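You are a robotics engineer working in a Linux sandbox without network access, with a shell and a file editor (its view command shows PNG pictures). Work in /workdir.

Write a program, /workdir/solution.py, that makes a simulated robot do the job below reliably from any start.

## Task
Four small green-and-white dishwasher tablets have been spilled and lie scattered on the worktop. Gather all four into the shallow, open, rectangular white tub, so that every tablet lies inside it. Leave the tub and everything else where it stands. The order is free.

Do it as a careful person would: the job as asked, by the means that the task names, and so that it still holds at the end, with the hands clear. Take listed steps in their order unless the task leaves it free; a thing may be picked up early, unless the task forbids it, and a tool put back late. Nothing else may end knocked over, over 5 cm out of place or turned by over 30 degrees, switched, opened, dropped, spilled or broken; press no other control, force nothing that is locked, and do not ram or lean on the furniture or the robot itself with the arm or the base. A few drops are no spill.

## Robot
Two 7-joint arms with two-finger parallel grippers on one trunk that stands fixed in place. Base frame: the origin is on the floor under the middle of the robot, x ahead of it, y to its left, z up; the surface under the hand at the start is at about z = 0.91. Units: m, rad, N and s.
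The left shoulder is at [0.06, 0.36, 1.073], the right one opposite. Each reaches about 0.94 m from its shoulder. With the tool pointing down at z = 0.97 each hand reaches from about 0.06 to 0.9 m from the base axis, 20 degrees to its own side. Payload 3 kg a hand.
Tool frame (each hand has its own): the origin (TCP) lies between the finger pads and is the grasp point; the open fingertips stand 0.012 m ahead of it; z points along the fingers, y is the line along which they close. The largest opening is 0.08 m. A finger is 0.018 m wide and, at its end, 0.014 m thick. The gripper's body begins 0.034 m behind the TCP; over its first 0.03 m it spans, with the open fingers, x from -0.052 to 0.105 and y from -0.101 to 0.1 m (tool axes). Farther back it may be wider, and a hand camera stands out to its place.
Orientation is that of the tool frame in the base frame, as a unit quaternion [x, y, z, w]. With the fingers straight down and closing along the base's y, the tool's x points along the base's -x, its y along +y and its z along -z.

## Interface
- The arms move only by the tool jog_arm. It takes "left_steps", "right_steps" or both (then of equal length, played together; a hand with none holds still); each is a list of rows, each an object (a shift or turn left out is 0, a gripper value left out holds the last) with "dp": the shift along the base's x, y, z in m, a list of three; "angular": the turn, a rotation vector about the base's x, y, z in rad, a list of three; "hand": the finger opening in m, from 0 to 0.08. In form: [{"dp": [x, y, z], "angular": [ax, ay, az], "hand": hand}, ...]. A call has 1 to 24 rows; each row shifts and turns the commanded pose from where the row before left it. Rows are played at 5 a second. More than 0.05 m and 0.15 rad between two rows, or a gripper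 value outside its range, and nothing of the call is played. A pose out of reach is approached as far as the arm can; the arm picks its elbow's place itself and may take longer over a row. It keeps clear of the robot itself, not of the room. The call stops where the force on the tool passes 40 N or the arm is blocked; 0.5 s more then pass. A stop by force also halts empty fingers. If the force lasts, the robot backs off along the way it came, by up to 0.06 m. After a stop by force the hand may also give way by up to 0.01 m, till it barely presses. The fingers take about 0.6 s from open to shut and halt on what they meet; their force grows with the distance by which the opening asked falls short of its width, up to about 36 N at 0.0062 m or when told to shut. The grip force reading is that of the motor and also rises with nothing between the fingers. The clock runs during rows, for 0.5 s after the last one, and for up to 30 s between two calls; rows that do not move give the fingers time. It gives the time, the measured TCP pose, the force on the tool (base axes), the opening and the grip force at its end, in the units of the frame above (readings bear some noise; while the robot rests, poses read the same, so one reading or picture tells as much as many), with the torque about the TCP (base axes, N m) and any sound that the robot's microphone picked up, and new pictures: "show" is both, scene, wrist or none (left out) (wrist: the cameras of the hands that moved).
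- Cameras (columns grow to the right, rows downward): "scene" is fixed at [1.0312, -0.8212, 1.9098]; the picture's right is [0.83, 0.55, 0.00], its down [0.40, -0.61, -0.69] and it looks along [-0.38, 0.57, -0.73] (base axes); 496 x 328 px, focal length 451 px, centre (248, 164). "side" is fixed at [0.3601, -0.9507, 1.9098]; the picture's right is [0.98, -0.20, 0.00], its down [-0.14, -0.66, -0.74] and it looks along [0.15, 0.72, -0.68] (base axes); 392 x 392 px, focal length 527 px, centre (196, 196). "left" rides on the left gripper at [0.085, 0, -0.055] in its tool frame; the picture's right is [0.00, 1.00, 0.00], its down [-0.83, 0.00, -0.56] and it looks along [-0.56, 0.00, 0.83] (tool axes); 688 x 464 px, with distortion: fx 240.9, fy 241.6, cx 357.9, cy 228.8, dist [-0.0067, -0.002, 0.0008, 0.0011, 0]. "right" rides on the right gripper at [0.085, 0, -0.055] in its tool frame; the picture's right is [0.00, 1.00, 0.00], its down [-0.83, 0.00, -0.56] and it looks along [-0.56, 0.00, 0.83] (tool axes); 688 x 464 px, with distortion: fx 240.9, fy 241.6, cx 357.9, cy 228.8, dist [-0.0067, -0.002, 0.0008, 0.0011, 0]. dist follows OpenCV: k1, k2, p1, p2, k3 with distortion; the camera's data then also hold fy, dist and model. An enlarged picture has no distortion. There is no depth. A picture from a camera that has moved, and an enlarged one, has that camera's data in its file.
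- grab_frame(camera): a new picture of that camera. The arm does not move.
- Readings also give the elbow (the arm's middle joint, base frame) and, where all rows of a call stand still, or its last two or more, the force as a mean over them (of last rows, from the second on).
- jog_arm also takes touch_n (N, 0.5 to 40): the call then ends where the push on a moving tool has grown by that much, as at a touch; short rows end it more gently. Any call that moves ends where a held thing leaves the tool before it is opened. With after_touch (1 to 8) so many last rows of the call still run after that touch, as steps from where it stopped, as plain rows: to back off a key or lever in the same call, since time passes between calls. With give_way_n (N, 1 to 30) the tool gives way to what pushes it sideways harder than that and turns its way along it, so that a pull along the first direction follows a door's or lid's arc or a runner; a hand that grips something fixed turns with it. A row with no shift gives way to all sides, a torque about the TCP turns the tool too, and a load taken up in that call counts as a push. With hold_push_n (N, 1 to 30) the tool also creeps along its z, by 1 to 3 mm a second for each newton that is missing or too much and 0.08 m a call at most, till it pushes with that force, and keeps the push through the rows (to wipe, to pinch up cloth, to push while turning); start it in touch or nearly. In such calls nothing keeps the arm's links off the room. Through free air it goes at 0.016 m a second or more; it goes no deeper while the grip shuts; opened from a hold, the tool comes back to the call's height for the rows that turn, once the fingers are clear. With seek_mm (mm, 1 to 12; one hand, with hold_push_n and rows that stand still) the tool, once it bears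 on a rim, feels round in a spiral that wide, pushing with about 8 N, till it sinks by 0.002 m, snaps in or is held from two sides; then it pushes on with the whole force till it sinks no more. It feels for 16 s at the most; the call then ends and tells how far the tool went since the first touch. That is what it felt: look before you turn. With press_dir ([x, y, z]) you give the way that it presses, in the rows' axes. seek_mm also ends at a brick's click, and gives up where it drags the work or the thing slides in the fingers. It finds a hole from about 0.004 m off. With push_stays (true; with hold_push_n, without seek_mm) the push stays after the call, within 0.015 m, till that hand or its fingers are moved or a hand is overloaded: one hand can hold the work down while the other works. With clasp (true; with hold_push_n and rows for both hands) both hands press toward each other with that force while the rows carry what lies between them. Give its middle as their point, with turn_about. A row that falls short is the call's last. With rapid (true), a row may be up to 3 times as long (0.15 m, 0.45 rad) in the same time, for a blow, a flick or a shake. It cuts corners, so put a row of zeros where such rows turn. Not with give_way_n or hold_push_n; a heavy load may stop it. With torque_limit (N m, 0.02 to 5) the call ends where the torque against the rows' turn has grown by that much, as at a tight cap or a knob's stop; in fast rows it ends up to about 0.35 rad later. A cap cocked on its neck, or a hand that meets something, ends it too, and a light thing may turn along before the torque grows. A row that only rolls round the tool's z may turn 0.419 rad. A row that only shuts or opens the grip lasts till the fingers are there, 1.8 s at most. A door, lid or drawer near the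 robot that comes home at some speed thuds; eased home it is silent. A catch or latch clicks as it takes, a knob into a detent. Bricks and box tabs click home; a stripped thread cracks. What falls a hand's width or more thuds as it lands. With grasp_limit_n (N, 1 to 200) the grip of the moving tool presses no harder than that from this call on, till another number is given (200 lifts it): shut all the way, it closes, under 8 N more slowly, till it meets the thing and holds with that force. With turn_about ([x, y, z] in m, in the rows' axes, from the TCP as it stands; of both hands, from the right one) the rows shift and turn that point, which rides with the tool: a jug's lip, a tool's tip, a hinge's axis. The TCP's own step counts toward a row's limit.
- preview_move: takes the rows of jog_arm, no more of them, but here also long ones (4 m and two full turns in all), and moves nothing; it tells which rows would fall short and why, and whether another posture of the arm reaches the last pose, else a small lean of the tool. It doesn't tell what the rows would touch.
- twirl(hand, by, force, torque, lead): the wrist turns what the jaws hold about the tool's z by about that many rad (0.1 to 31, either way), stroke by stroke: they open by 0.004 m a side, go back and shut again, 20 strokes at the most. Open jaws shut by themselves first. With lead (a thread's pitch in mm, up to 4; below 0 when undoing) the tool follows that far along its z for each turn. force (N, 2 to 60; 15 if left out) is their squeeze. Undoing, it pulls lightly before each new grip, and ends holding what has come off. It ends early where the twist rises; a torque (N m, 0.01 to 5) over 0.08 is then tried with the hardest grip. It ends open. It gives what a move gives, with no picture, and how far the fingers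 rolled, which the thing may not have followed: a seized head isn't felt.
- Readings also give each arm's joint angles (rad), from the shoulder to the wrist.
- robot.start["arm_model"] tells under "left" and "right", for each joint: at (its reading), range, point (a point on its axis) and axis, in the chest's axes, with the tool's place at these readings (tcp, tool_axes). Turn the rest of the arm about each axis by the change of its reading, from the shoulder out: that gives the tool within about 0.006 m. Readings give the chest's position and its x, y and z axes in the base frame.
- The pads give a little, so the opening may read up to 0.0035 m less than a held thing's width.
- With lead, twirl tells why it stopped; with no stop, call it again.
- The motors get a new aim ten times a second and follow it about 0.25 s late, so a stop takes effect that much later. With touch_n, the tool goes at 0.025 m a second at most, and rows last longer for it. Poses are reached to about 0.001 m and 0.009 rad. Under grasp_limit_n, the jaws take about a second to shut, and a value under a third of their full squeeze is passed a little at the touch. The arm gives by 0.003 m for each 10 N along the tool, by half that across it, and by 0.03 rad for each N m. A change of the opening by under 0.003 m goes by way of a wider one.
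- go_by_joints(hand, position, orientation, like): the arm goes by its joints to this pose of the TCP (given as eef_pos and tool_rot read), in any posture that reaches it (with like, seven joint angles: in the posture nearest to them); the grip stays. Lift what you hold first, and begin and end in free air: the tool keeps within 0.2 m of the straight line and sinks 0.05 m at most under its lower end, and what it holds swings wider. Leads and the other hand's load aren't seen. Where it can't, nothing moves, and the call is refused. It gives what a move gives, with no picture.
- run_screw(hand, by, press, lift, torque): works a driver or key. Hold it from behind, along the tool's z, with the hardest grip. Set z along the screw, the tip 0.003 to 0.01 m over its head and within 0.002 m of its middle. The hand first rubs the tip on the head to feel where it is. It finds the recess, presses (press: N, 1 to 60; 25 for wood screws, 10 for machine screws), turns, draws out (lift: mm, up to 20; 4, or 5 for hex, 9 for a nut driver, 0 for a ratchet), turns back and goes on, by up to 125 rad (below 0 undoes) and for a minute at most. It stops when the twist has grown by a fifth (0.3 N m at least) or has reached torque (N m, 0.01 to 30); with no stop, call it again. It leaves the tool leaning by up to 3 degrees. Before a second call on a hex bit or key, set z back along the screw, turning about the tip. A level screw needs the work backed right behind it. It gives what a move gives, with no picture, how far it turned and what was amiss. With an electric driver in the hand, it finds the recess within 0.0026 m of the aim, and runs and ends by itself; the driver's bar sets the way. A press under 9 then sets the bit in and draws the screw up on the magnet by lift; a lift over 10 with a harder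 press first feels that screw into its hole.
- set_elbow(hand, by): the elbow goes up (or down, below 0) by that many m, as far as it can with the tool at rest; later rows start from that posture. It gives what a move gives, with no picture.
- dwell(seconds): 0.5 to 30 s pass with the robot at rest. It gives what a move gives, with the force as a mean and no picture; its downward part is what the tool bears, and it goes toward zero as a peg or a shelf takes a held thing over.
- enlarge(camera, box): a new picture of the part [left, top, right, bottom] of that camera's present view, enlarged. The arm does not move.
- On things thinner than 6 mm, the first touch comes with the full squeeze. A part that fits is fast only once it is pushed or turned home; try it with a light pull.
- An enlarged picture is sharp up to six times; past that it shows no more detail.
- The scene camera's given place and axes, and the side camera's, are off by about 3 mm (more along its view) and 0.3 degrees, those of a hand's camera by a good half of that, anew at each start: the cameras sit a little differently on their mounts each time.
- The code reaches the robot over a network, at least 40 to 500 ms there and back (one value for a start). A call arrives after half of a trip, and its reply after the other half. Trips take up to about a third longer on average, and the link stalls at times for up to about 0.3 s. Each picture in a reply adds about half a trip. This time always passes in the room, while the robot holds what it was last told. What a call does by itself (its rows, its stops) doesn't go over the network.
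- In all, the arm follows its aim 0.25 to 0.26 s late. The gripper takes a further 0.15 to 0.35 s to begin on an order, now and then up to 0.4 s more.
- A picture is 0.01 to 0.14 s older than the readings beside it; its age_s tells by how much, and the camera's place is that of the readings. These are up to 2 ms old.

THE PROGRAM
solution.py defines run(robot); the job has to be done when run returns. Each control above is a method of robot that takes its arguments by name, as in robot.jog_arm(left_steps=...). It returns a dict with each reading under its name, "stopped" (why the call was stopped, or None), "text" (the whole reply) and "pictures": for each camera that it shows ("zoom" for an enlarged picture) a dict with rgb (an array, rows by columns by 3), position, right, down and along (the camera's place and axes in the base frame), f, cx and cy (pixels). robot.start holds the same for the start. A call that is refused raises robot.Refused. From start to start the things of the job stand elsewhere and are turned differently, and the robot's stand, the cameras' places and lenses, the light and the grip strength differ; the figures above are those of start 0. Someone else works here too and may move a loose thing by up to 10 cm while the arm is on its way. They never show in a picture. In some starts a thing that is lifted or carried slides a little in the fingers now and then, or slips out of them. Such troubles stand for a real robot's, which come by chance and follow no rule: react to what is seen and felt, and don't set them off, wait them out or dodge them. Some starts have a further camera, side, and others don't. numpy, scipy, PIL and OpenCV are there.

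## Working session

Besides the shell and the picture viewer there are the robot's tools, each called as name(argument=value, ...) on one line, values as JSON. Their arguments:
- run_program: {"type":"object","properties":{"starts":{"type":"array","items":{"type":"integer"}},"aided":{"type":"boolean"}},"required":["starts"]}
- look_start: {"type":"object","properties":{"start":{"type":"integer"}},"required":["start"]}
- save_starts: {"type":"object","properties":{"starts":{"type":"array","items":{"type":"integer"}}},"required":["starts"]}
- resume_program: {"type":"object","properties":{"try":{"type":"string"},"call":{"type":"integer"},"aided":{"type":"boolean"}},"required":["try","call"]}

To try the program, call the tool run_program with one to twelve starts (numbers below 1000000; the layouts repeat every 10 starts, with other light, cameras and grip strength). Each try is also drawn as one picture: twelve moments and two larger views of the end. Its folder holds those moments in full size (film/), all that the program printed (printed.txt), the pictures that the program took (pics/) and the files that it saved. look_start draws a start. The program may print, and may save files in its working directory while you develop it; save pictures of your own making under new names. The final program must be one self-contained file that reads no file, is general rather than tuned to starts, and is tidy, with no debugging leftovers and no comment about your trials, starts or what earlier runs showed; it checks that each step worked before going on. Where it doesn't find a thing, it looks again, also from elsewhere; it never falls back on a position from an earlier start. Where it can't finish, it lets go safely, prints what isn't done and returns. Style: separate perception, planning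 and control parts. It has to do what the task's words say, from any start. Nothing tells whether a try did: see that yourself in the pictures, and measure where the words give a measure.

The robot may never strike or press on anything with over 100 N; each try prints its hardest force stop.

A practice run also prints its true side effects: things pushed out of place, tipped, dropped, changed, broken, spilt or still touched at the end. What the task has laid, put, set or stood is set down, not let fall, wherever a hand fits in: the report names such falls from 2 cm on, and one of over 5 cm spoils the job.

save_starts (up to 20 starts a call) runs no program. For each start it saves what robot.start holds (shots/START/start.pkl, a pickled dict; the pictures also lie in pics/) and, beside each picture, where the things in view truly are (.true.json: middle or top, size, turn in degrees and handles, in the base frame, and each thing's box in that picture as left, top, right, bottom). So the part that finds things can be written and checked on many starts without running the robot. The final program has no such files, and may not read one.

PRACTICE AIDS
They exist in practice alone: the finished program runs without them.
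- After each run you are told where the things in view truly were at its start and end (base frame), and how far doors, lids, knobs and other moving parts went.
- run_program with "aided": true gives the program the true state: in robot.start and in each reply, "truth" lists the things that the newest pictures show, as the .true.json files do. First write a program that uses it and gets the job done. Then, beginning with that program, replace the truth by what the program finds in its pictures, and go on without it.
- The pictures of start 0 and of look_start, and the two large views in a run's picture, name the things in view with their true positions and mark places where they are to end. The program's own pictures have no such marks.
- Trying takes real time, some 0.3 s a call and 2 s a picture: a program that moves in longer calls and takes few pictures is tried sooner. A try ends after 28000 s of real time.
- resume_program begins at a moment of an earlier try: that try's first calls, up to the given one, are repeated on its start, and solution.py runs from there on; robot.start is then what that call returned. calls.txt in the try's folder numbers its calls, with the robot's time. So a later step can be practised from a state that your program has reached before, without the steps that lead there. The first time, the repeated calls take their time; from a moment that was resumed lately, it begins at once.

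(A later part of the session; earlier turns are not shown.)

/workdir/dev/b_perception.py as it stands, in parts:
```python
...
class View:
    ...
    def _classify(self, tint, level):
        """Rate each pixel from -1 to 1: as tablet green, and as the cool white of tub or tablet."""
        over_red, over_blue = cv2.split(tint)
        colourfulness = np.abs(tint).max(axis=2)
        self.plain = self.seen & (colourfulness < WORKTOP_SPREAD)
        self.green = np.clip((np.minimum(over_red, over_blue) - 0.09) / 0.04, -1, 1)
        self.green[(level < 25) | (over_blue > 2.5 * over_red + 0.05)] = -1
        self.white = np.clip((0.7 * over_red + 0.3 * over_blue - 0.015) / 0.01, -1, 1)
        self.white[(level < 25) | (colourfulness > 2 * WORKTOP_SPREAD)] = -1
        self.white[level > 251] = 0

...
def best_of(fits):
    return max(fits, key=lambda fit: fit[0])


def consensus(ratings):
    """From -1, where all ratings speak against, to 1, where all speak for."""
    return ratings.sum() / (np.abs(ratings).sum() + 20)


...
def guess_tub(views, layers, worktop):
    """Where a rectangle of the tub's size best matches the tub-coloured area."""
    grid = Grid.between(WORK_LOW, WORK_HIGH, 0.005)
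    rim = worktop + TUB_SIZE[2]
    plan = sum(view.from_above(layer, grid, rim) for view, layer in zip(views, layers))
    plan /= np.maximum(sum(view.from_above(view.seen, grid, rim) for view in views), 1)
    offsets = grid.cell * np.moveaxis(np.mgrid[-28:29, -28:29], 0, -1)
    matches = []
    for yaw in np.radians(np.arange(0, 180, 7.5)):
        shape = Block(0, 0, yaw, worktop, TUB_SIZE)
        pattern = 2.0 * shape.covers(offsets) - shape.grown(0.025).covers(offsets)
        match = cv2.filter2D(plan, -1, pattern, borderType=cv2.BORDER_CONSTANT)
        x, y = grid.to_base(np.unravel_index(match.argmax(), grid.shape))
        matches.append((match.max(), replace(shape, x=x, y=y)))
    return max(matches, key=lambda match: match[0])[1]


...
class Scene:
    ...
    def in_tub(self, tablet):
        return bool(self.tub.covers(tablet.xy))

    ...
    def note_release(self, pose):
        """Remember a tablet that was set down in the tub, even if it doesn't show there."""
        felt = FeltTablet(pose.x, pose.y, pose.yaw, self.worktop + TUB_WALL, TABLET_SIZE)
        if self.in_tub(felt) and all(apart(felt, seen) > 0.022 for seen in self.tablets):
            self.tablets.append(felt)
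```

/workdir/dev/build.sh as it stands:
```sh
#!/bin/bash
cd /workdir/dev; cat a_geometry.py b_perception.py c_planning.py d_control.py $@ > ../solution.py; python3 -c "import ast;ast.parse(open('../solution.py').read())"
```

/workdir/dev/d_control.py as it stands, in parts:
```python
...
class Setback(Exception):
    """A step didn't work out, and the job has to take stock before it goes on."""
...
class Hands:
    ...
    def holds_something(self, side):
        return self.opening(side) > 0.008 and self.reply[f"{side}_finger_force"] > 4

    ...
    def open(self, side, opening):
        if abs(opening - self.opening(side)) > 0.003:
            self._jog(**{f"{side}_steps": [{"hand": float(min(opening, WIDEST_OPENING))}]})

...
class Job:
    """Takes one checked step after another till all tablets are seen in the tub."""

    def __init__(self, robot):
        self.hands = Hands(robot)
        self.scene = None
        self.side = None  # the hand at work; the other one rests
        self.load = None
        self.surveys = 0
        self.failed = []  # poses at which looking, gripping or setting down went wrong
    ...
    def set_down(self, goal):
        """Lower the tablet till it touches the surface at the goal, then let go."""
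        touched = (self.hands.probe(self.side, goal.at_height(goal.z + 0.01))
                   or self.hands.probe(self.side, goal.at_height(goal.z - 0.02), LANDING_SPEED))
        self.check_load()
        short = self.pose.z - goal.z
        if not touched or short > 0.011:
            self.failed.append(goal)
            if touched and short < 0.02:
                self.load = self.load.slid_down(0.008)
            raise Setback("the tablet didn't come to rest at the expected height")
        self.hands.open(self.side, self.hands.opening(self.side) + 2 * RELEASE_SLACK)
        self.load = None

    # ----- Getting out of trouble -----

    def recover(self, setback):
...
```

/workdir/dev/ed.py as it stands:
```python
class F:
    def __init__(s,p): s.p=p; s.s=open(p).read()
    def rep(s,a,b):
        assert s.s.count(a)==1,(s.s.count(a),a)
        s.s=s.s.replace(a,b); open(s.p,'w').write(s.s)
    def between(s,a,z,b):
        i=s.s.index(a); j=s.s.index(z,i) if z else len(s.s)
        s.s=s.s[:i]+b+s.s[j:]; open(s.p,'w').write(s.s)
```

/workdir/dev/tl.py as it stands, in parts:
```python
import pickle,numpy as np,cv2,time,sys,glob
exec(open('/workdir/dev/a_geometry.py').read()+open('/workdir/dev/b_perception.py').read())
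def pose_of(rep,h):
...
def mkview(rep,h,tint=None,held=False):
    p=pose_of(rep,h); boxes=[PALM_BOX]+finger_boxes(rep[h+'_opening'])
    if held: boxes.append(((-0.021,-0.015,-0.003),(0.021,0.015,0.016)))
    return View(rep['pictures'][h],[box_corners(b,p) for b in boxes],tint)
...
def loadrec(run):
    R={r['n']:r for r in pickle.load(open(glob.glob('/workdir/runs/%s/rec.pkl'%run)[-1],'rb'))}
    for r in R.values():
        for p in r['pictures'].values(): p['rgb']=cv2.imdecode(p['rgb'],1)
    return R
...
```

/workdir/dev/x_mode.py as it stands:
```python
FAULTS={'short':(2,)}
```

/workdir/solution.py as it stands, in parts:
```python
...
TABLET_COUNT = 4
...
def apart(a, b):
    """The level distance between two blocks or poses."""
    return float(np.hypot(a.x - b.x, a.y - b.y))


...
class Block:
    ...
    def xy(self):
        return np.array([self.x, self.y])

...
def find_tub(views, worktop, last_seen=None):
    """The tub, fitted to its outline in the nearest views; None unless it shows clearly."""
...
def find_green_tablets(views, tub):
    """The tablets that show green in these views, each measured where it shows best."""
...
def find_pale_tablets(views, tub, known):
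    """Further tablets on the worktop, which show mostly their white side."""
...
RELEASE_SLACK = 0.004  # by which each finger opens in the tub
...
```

View /tmp/o.png

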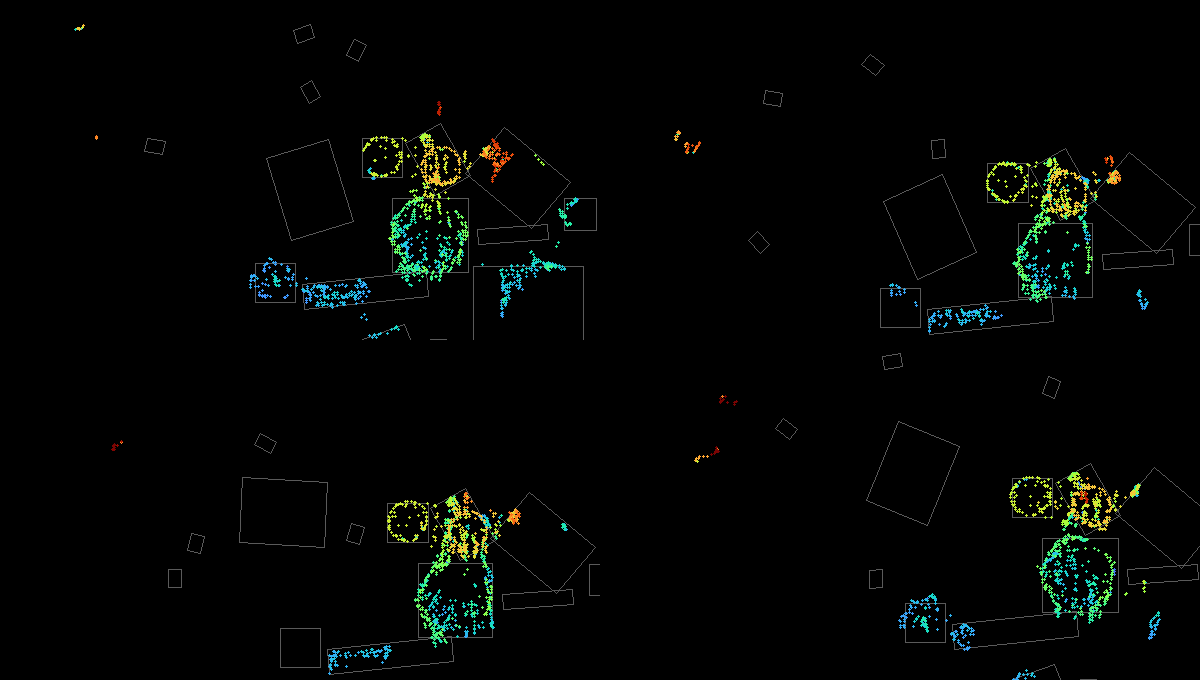

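```bash
cd /workdir && dev/build.sh z_debug.py && timeout 500 python3 dev/mc.py 45 | tail -22; echo "FAULTS={'tablet':(1,4),'late_tablet':(2,5),'tub':(2,),'late_tub':(3,)}" > dev/x_mode.py; dev/build.sh x_mode.py y_faults.py z_debug.py; awk 'length>100' dev/[a-d]_*.py
```

```text
B(0.799 -0.062 46) B(0.524 -0.033 66) G(P(0.524 -0.033 0.924 y66 l0) 0.052 c0.10) P(0.802 -0.115 0.928 y136 l0) [30.   2.6  2.7 12.5 30.  -0.  -1.5 -0. ]
B(0.577 -0.071 51) B(0.797 0.176 -38) G(P(0.800 0.178 0.924 y37 l0) 0.068 c8.67) P(0.610 -0.031 0.928 y51 l0) [  1.6  11.3  30.   12.5  30.   -0.   -0.  -20. ]
no release B(0.800 -0.057 -27)
B(0.791 0.061 61) B(0.700 -0.278 30) G(P(0.700 -0.278 0.924 y30 l0) 0.052 c-0.08) P(0.807 0.026 0.933 y181 l-18) [ 30.    5.1   3.    8.9  30.  -18.   -0.6  -0. ]
B(0.619 0.012 -80) B(0.786 0.095 -75) G(P(0.786 0.095 0.924 y45 l0) 0.070 c1.85) P(0.660 0.005 0.928 y10 l0) [ 21.1   3.7   1.9  12.5  18.4  -0.   -5.3 -20. ]
graspgap walls tablets body clutter -tilt -time -rise
[[  1.6   2.6   1.9   3.7  18.4 -26.   -5.3 -20. ]
 [ 21.1   7.4   5.8   6.2  22.7 -18.   -1.5 -20. ]
 [ 29.5  11.4   8.1   9.4  27.7 -10.   -0.5  -0. ]
 [ 30.   13.4   8.7  12.5  30.    0.   -0.2   0. ]
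 [ 30.   13.8  20.6  12.5  30.    0.   -0.    0. ]]
```

run_program(starts=[72,74,75,78], aided=true)

```text
start 72: the program ran to its end; ended at 472 s after 244 calls; force stops 0; side effects: none; picture: runs/014_start72/film.png
truly, at the start (base frame, m): dishwasher tablet middle [0.612, -0.291, 0.917], turned -101.0 degrees; tablet tub middle [0.699, 0.019, 0.93], turned 107.0 degrees; dishwasher tablet middle [0.387, 0.007, 0.917], turned -70.0 degrees; dishwasher tablet middle [0.503, 0.02, 0.917], turned -147.0 degrees; dishwasher tablet middle [0.42, 0.112, 0.917], turned -27.0 degrees; tumbler middle [0.635, 0.165, 0.956], turned -90.0 degrees; mug middle [0.638, 0.275, 0.965], turned -150.0 degrees; cereal bowl middle [0.79, 0.26, 0.944], turned -90.0 degrees; measuring jug middle [0.675, 0.435, 0.982], turned -130.0 degrees; spray bottle trigger middle [1.002, 0.199, 1.135], turned to -0.0 degrees (shut 0.0, open 20.0); dish brush middle [0.9, 0.13, 0.93], turned -84.0 degrees; teaspoon middle [0.788, 0.425, 0.917], turned -86.0 degrees; lid middle [1.015, 0.275, 1.12], turned -90.0 degrees; kettle switch middle [0.833, 0.433, 0.948], turned to 0.0 degrees (shut 0.0, open 14.0); spray bottle middle [1.015, 0.165, 1.045], turned -70.0 degrees; sink stopper middle [0.885, -0.05, 0.938], turned -90.0 degrees
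truly, at the end (base frame, m): dishwasher tablet middle [0.692, 0.05, 0.921], turned -74.0 degrees; tablet tub middle [0.699, 0.019, 0.93], turned 107.0 degrees; dishwasher tablet middle [0.712, -0.01, 0.921], turned -73.0 degrees; dishwasher tablet middle [0.652, 0.005, 0.921], turned 107.0 degrees; dishwasher tablet middle [0.75, 0.034, 0.921], turned 17.0 degrees; measuring jug middle [0.675, 0.435, 0.982], turned -130.0 degrees; mug middle [0.638, 0.275, 0.965], turned -150.0 degrees; dial middle [0.748, 0.56, 0.958], turned to 0.0 degrees (shut 0.0, open 355.0); kitchen timer middle [0.748, 0.56, 0.927], turned -90.0 degrees; tumbler middle [0.635, 0.165, 0.956], turned -90.0 degrees
truly, parts that move: spray bottle trigger turns from 0 (shut) to 20 (open) degrees: -0 at the start, -0 to -0 on the way, -0 at the end; kettle switch turns from 0 (shut) to 14 (open) degrees: 0 at the start, 0 to 0 on the way, 0 at the end; dial turns from 0 (shut) to 355 (open) degrees: 0 at the start, 0 to 0 on the way, 0 at the end; kettle lid turns from 0 (shut) to 82 (open) degrees: -0 at the start, -0 to -0 on the way, -0 at the end; wide unit top drawer slides from 0 (shut) to 420 (open) mm: 0 at the start, 0 to 0 on the way, 0 at the end; wide unit middle drawer slides from 0 (shut) to 420 (open) mm: 0 at the start, 0 to 0 on the way, 0 at the end; soap pump slides from 0 (shut) to 13 (open) mm: -0 at the start, -0 to -0 on the way, -0 at the end
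FAULT tablet belief [-0.074 -0.043]
Setback: a tablet doesn't show where it was seen.
FAULT late tablet [-0.022 -0.027]
Setback: the hand touched something on its way down to a tablet.
FAULT tablet belief [0.087 0.048]
Setback: a tablet doesn't show where it was seen.
FAULT tub belief [-0.084 -0.038]
FAULT late tub [-0.026 -0.086]
FAULT late tablet [-0.027  0.018]
Setback: the hand touched something on its way down to a tablet.
All 4 tablets lie in the tub.

start 74: the program ran to its end; ended at 309 s after 186 calls; force stops 0; side effects: none; picture: runs/014_start74/film.png
truly, at the start (base frame, m): dishwasher tablet middle [0.618, -0.076, 0.917], turned 156.0 degrees; tablet tub middle [0.759, 0.028, 0.93], turned 138.0 degrees; dishwasher tablet middle [0.712, -0.187, 0.917], turned -78.0 degrees; dishwasher tablet middle [0.529, 0.059, 0.917], turned 64.0 degrees; dishwasher tablet middle [0.405, 0.263, 0.917], turned -80.0 degrees; mug middle [0.688, 0.325, 0.965], turned -150.0 degrees; tumbler middle [0.685, 0.215, 0.956], turned -90.0 degrees; measuring jug middle [0.725, 0.485, 0.982], turned -130.0 degrees; cereal bowl middle [0.84, 0.31, 0.944], turned -90.0 degrees; teaspoon middle [0.838, 0.475, 0.917], turned -86.0 degrees; spray bottle trigger middle [1.053, 0.249, 1.135], turned to -0.0 degrees (shut 0.0, open 20.0); kettle switch middle [0.884, 0.482, 0.948], turned to 0.0 degrees (shut 0.0, open 14.0); lid middle [1.065, 0.325, 1.12], turned -90.0 degrees; dish brush middle [0.95, 0.18, 0.93], turned -84.0 degrees
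truly, at the end (base frame, m): dishwasher tablet middle [0.785, 0.006, 0.921], turned 138.0 degrees; tablet tub middle [0.758, 0.026, 0.93], turned 138.0 degrees; dishwasher tablet middle [0.789, 0.054, 0.921], turned 122.0 degrees; dishwasher tablet middle [0.728, -0.012, 0.921], turned 48.0 degrees; dishwasher tablet middle [0.736, 0.044, 0.921], turned -42.0 degrees; measuring jug middle [0.725, 0.485, 0.982], turned -130.0 degrees; mug middle [0.688, 0.325, 0.965], turned -150.0 degrees; tumbler middle [0.685, 0.215, 0.956], turned -90.0 degrees
truly, parts that move: spray bottle trigger turns from 0 (shut) to 20 (open) degrees: -0 at the start, -0 to -0 on the way, -0 at the end; kettle switch turns from 0 (shut) to 14 (open) degrees: 0 at the start, 0 to 0 on the way, 0 at the end; dial turns from 0 (shut) to 355 (open) degrees: 0 at the start, 0 to 0 on the way, 0 at the end; kettle lid turns from 0 (shut) to 82 (open) degrees: -0 at the start, -0 to -0 on the way, -0 at the end; wide unit top drawer slides from 0 (shut) to 420 (open) mm: 0 at the start, 0 to 0 on the way, 0 at the end; wide unit middle drawer slides from 0 (shut) to 420 (open) mm: 0 at the start, 0 to 0 on the way, 0 at the end; soap pump slides from 0 (shut) to 13 (open) mm: -0 at the start, -0 to -0 on the way, -0 at the end
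FAULT tablet belief [ 0.055 -0.06 ]
solution.py:384: RuntimeWarning: Mean of empty slice.
  clear = inside.mean() > 0.2 and consensus(inside) > 0.85 and consensus(around) < -0.6
  ret = ret.dtype.type(ret / rcount)
Setback: a tablet doesn't show where it was seen.
FAULT late tablet [0.014 0.008]
Setback: the hand touched something on its way down to a tablet.
FAULT tablet belief [ 0.071 -0.048]
Setback: a tablet doesn't show where it was seen.
FAULT tub belief [-0.086 -0.035]
FAULT late tub [-0.053 -0.033]
Setback: the tablet didn't come to rest at the expected height.
FAULT late tablet [0.032 0.058]
Setback: no tablet shows between the open fingers.
All 4 tablets lie in the tub.

start 75: the program ran to its end; ended at 243 s after 140 calls; force stops 0; side effects: none; picture: runs/014_start75/film.png
truly, at the start (base frame, m): dishwasher tablet middle [0.778, -0.175, 0.917], turned -105.0 degrees; tablet tub middle [0.67, -0.076, 0.93], turned -172.0 degrees; dishwasher tablet middle [0.546, -0.212, 0.917], turned 92.0 degrees; dishwasher tablet middle [0.487, -0.147, 0.917], turned -11.0 degrees; dishwasher tablet middle [0.506, -0.082, 0.917], turned 66.0 degrees; tumbler middle [0.635, 0.165, 0.956], turned -90.0 degrees; mug middle [0.638, 0.275, 0.965], turned -150.0 degrees; cereal bowl middle [0.79, 0.26, 0.944], turned -90.0 degrees; measuring jug middle [0.675, 0.435, 0.982], turned -130.0 degrees; spray bottle trigger middle [1.003, 0.199, 1.135], turned to -0.0 degrees (shut 0.0, open 20.0); dish brush middle [0.9, 0.13, 0.93], turned -84.0 degrees; teaspoon middle [0.788, 0.425, 0.917], turned -86.0 degrees; mug middle [0.651, -0.451, 0.772], turned 29.0 degrees
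truly, at the end (base frame, m): dishwasher tablet middle [0.641, -0.084, 0.921], turned -82.0 degrees; tablet tub middle [0.67, -0.076, 0.93], turned -172.0 degrees; dishwasher tablet middle [0.678, -0.127, 0.921], turned 97.0 degrees; dishwasher tablet middle [0.7, -0.073, 0.921], turned 8.0 degrees; dishwasher tablet middle [0.664, -0.026, 0.921], turned 98.0 degrees; measuring jug middle [0.675, 0.435, 0.982], turned -130.0 degrees; mug middle [0.638, 0.275, 0.965], turned -150.0 degrees; dial middle [0.748, 0.56, 0.958], turned to 0.0 degrees (shut 0.0, open 355.0); kitchen timer middle [0.748, 0.56, 0.927], turned -90.0 degrees; tumbler middle [0.635, 0.165, 0.956], turned -90.0 degrees
truly, parts that move: spray bottle trigger turns from 0 (shut) to 20 (open) degrees: -0 at the start, -0 to -0 on the way, -0 at the end; dial turns from 0 (shut) to 355 (open) degrees: 0 at the start, 0 to 0 on the way, 0 at the end; kettle switch turns from 0 (shut) to 14 (open) degrees: 0 at the start, 0 to 0 on the way, 0 at the end; kettle lid turns from 0 (shut) to 82 (open) degrees: -0 at the start, -0 to -0 on the way, -0 at the end; wide unit top drawer slides from 0 (shut) to 420 (open) mm: 0 at the start, 0 to 0 on the way, 0 at the end; soap pump slides from 0 (shut) to 13 (open) mm: -0 at the start, -0 to -0 on the way, -0 at the end
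FAULT tablet belief [0.077 0.012]
Setback: a tablet doesn't show where it was seen.
FAULT late tablet [ 0.009 -0.046]
Setback: no tablet shows between the open fingers.
FAULT tablet belief [0.022 0.086]
Setback: a tablet doesn't show where it was seen.
FAULT tub belief [ 0.047 -0.063]
FAULT late tub [0.02  0.048]
Setback: the tablet didn't come to rest at the expected height.
FAULT late tablet [ 0.042 -0.004]
Setback: no tablet shows between the open fingers.
All 4 tablets lie in the tub.

start 78: the program ran to its end; ended at 270 s after 158 calls; force stops 0; side effects: none; picture: runs/014_start78/film.png
truly, at the start (base frame, m): dishwasher tablet middle [0.608, -0.296, 0.917], turned 144.0 degrees; tablet tub middle [0.771, 0.014, 0.93], turned -51.0 degrees; dishwasher tablet middle [0.524, -0.149, 0.917], turned -143.0 degrees; dishwasher tablet middle [0.484, 0.0, 0.917], turned -171.0 degrees; dishwasher tablet middle [0.405, -0.002, 0.917], turned -85.0 degrees; tumbler middle [0.685, 0.215, 0.956], turned -90.0 degrees; mug middle [0.688, 0.325, 0.965], turned -150.0 degrees; cereal bowl middle [0.84, 0.31, 0.944], turned -90.0 degrees; measuring jug middle [0.725, 0.485, 0.982], turned -130.0 degrees
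truly, at the end (base frame, m): dishwasher tablet middle [0.804, 0.04, 0.921], turned -67.0 degrees; tablet tub middle [0.771, 0.014, 0.93], turned -51.0 degrees; dishwasher tablet middle [0.733, -0.02, 0.921], turned -141.0 degrees; dishwasher tablet middle [0.74, 0.033, 0.921], turned 129.0 degrees; dishwasher tablet middle [0.791, -0.01, 0.921], turned -24.0 degrees; measuring jug middle [0.725, 0.485, 0.982], turned -130.0 degrees; mug middle [0.688, 0.325, 0.965], turned -150.0 degrees; tumbler middle [0.685, 0.215, 0.956], turned -90.0 degrees
truly, parts that move: dial turns from 0 (shut) to 355 (open) degrees: 0 at the start, 0 to 0 on the way, 0 at the end; kettle switch turns from 0 (shut) to 14 (open) degrees: 0 at the start, 0 to 0 on the way, 0 at the end; kettle lid turns from 0 (shut) to 82 (open) degrees: -0 at the start, -0 to -0 on the way, -0 at the end; wide unit top drawer slides from 0 (shut) to 420 (open) mm: 0 at the start, 0 to 0 on the way, 0 at the end; spray bottle trigger turns from 0 (shut) to 20 (open) degrees: -0 at the start, -0 to -0 on the way, -0 at the end
FAULT tablet belief [0.077 0.042]
Setback: a tablet doesn't show where it was seen.
FAULT late tablet [0.03  0.079]
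Setback: no tablet shows between the open fingers.
FAULT tablet belief [-0.008 -0.089]
Setback: a tablet doesn't show where it was seen.
FAULT tub belief [-0.082 -0.006]
FAULT late tub [ 0.004 -0.099]
Setback: the tablet didn't come to rest at the expected height.
FAULT late tablet [0.013 0.017]
Setback: no tablet shows between the open fingers.
All 4 tablets lie in the tub.
```

```bash
cd /workdir && cat > /tmp/e7.py <<'EOF'
exec(open('/workdir/dev/ed.py').read())
f=F('/workdir/dev/b_perception.py')
f.rep('''    clear = inside.mean() > 0.2 and consensus(inside) > 0.85 and consensus(around) < -0.6
    return tub if clear else None
''','''    filled = inside.sum() > 0.2 * inside.size and consensus(inside) > 0.85
    return tub if filled and consensus(around) < -0.6 else None
''')
EOF
python3 /tmp/e7.py; python3 - <<'EOF'
import pickle,glob,numpy as np
for f in sorted(glob.glob('/workdir/runs/*/rec.pkl')):
    try: R=pickle.load(open(f,'rb'))
    except Exception as e: continue
    P={}
    for r in R:
        for t in (r.get('truth') or []) if isinstance(r,dict) else []:
            c=np.array(t['centre'])
            if (t['name']=='dishwasher tablet' and c[2]<0.9185) or t['name'] in('tablet tub','tumbler','cereal bowl','measuring jug'):
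                L=P.setdefault(t['name'],[])
                if all(np.linalg.norm(c-a)>0.012 for a in L): L.append(c)
    if P: print(f.split('/')[-2][:3]+'_'+f.split('start')[-1].split('/')[0],[len(P.get(k,[])) for k in('dishwasher tablet','tablet tub','tumbler','cereal bowl','measuring jug')],end='; ')
EOF
```

```text
008_30 [4, 1, 1, 1, 1]; 008_31 [5, 1, 1, 1, 1]; 008_33 [5, 1, 1, 1, 1]; 008_36 [4, 1, 1, 1, 1]; 008_39 [4, 1, 1, 1, 1]; 009_42 [4, 1, 1, 1, 1]; 009_44 [6, 1, 1, 1, 1]; 009_45 [5, 1, 1, 1, 1]; 009_47 [5, 1, 1, 1, 1]; 010_50 [7, 1, 1, 1, 1]; 010_52 [7, 1, 1, 1, 1]; 010_54 [6, 1, 1, 1, 1]; 010_58 [7, 1, 1, 1, 1]; 011_42 [4, 1, 1, 1, 1]; 011_43 [4, 1, 1, 1, 1]; 011_44 [5, 1, 1, 1, 1]; 011_45 [5, 1, 1, 1, 1]; 011_47 [6, 32, 1, 1, 1]; 012_41 [4, 1, 1, 1, 1]; 012_46 [4, 1, 1, 1, 1]; 012_47 [4, 1, 1, 1, 1]; 012_49 [4, 1, 1, 1, 1]; 013_60 [5, 1, 1, 1, 1]; 013_62 [4, 1, 2, 1, 1]; 013_67 [4, 1, 1, 1, 1]; 014_72 [5, 1, 1, 1, 1]; 014_74 [4, 1, 1, 1, 1]; 014_75 [4, 1, 1, 1, 1]; 014_78 [4, 1, 1, 1, 1]; 
```

```bash
cd /workdir && python3 - <<'EOF'
import pickle,numpy as np
R=pickle.load(open('/workdir/runs/013_start62/rec.pkl','rb')); last=None
for r in R:
    for t in r['truth'] or []:
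        if t['name']=='tumbler' and t['centre']!=last: last=t['centre']; print(r['n'],last,t['yaw'])
print([r['n'] for r in R if r['n']>70 and any(t['name']=='tumbler' for t in r['truth'])])
EOF
grep -B3 -A8 "set_down" runs/014_start72/log.txt | grep -v '^    #' | cut -c1-190 | sed -n 10,22p
python3 - <<'EOF'
import pickle,glob,numpy as np
for f in sorted(glob.glob('/workdir/runs/0[01]*/rec.pkl')):
    try: R=pickle.load(open(f,'rb'))
    except Exception as e: continue
    P={}
    for r in R:
        for t in (r.get('truth') or []) if isinstance(r,dict) else []:
            if t['name'] in('tumbler','cereal bowl','measuring jug','dish brush','sink stopper') or (t['name']=='mug' and t['centre'][2]>0.9): P.setdefault(t['name'],[]).append(t['centre'])
    m={k:round(float(np.ptp(v,axis=0).max()),3) for k,v in P.items() if np.ptp(v,axis=0).max()>0.0015}
    if m: print(f,m)
EOF
```

```text
2 [0.635, 0.165, 0.956] -90.0
86 [0.635, 0.161, 0.958] -91.0
92 [0.636, 0.153, 0.956] -94.0
[72, 75, 77, 82, 86, 92, 96, 102, 117, 122]
> set_down [P(0.711 -0.010 0.928 y-73 l0)]
      truth (0.612 -0.291 0.917 -101) TUB(0.699 0.019 0.930 107) (0.712 -0.010 0.921 -73) (0.503 0.020 0.917 -147) (0.750 0.033 0.921 17)
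< look #136 [True [B(0.752 0.034 18) B(0.714 -0.009 -74) B(0.506 0.021 33) B(0.615 -0.287 81)]] | tub B(0.701 0.020 17) 4
> pick [B(0.506 0.021 33) left]
--
      truth (0.612 -0.291 0.917 -101) TUB(0.699 0.019 0.930 107) (0.712 -0.010 0.921 -73) (0.654 -0.001 0.968 -164) (0.750 0.033 0.921 17)
< look #146 [True []] | tub B(0.701 0.020 17) 3
> set_down [P(0.628 -0.088 0.928 y17 l0)]
      truth (0.612 -0.291 0.917 -101) TUB(0.699 0.019 0.930 107) (0.712 -0.010 0.921 -73) (0.629 -0.088 0.917 -163) (0.750 0.033 0.921 17)
< look #152 [True [B(0.628 -0.085 16) B(0.611 -0.288 79) B(0.710 -0.008 -74)]] | tub B(0.700 0.022 17) 4
> pick [B(0.611 -0.288 79) right]
--
      truth (0.683 0.045 0.970 -74) TUB(0.699 0.019 0.930 107) (0.712 -0.010 0.921 -73) (0.629 -0.088 0.917 -163) (0.750 0.033 0.921 17)
/workdir/runs/013_start62/rec.pkl {'tumbler': 0.012}
```

```bash
cd /workdir && cat > /tmp/p.py <<'EOF'
exec(open('/workdir/dev/tl.py').read())
import os
cv2.setNumThreads(1); TABLET_COUNT=5
for d in sorted(sum([glob.glob('/workdir/runs/%s*'%a) for a in sys.argv[1:]],[])):
    run=os.path.basename(d); R=loadrec(run); V=[mkview(R[n],list(R[n]['pictures'])[0]) for n in R if n<37]
    tub=find_tub(V,0.91); g=find_green_tablets(V,tub); t0=time.time(); p=find_pale_tablets(V,tub,g)
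    print(run,len(g),[t.xy.round(2).tolist() for t in p],'%.0fs'%(time.time()-t0),end='; ',flush=True)
EOF
(python3 /tmp/p.py 007 010 > /tmp/a.txt &  python3 /tmp/p.py 006 012 014 > /tmp/b.txt; wait); cat /tmp/a.txt /tmp/b.txt; echo
dev/build.sh; awk 'length>100' solution.py; wc -l solution.py; python3 - <<'EOF'
import ast,re,collections
s=open('/workdir/solution.py').read(); t=ast.parse(s); c=collections.Counter(re.findall(r'\w+',s))
names=[n.name for n in ast.walk(t) if isinstance(n,(ast.FunctionDef,ast.ClassDef))]+[n.id for n in ast.walk(t) if isinstance(n,ast.Name) and isinstance(n.ctx,ast.Store)]+[n.attr for n in ast.walk(t) if isinstance(n,ast.Attribute) and isinstance(n.ctx,ast.Store)]
print('once:',sorted({n for n in names if c[n]==1}))
for f in ast.walk(t):
    if isinstance(f,ast.FunctionDef):
        st={n.id for n in ast.walk(f) if isinstance(n,ast.Name) and isinstance(n.ctx,ast.Store)}|{a.arg for a in f.args.args}; ld={n.id for n in ast.walk(f) if isinstance(n,ast.Name) and isinstance(n.ctx,ast.Load)}
        if st-ld-{'_'}: print(f.name,st-ld-{'_'})
EOF
```

```text
007_start1018 4 [] 8s; 007_start1129 4 [] 8s; 007_start130 4 [] 7s; 007_start241 4 [] 4s; 007_start352 4 [] 4s; 007_start463 4 [] 7s; 007_start574 4 [] 6s; 007_start685 4 [] 4s; 007_start796 4 [] 6s; 007_start907 4 [] 9s; 010_start50 4 [] 9s; 010_start52 4 [] 4s; 010_start54 4 [] 7s; 010_start58 4 [] 9s; 006_start21 4 [] 5s; 006_start22 4 [] 5s; 006_start23 4 [] 8s; 006_start24 4 [] 8s; 006_start25 4 [] 5s; 006_start26 4 [] 4s; 006_start28 4 [] 8s; 006_start29 4 [] 7s; 012_start41 4 [] 3s; 012_start46 4 [] 6s; 012_start47 4 [] 8s; 012_start49 4 [] 8s; 014_start72 4 [] 4s; 014_start74 4 [] 10s; 014_start75 4 [] 5s; 014_start78 4 [] 8s; 
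1348 solution.py
once: []
```

```bash
cd /workdir && cat > /tmp/e8.py <<'EOF'
exec(open('/workdir/dev/ed.py').read())
f=F('/workdir/dev/b_perception.py')
f.rep("    return max(matches, key=lambda match: match[0])[1]","    return best_of(matches)[1]")
f.rep('''        """Rate each pixel from -1 to 1: as tablet green, and as the cool white of tub or tablet."""
''','''        """Rate each pixel from -1 to 1: as tablet `green`, and as the `white` of tub or tablet.

        Pixels with about the worktop's own tint are marked as `plain`.
        """
''')
f.rep('''        if self.in_tub(felt) and all(apart(felt, seen) > 0.022 for seen in self.tablets):
''','''        unseen = all(apart(felt, seen) > 0.022 for seen in self.tablets)
        if unseen and self.in_tub(felt) and len(self.tablets) < TABLET_COUNT:
''')
f=F('/workdir/dev/d_control.py')
f.rep('''2 * RELEASE_SLACK)
        self.load = None
''','''2 * RELEASE_SLACK)
        if self.hands.holds_something(self.side):
            raise Setback("the fingers didn't come free of the tablet")
        self.load = None
''')
f.rep("till all tablets are seen in the tub","till all tablets lie in the tub")
EOF
python3 /tmp/e8.py; dev/build.sh; awk 'length>100' solution.py; grep -n "open(\|pickle\|truth\|FAULT\|trial\|print(" solution.py; md5sum solution.py
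```

```text
316:            trial = replace(block, x=x, y=y, yaw=block.yaw + turn / radius)
317:            value = score(trial)
319:                block, best = trial, value
1048:            self.open(side, opening)
1054:    def open(self, side, opening):
1112:                print(f"Setback: {error}.")
1260:            self.hands.open(self.side, opening)
1308:        self.hands.open(self.side, self.hands.opening(self.side) + 2 * RELEASE_SLACK)
1325:            self.hands.open(self.side, 0.06)
1339:                print(f"Setback: {error}.")
1347:        print("Not done: the hands could not be emptied and brought to rest.")
1349:        print(f"All {TABLET_COUNT} tablets lie in the tub.")
1351:        print("Not done: the tub was not found, so no tablet was moved.")
1354:        print(f"Not done: {missing} of the tablets could not be found or brought into the tub.")
121d4e0ac60d15ae0b8d7393e3434406  solution.py
```

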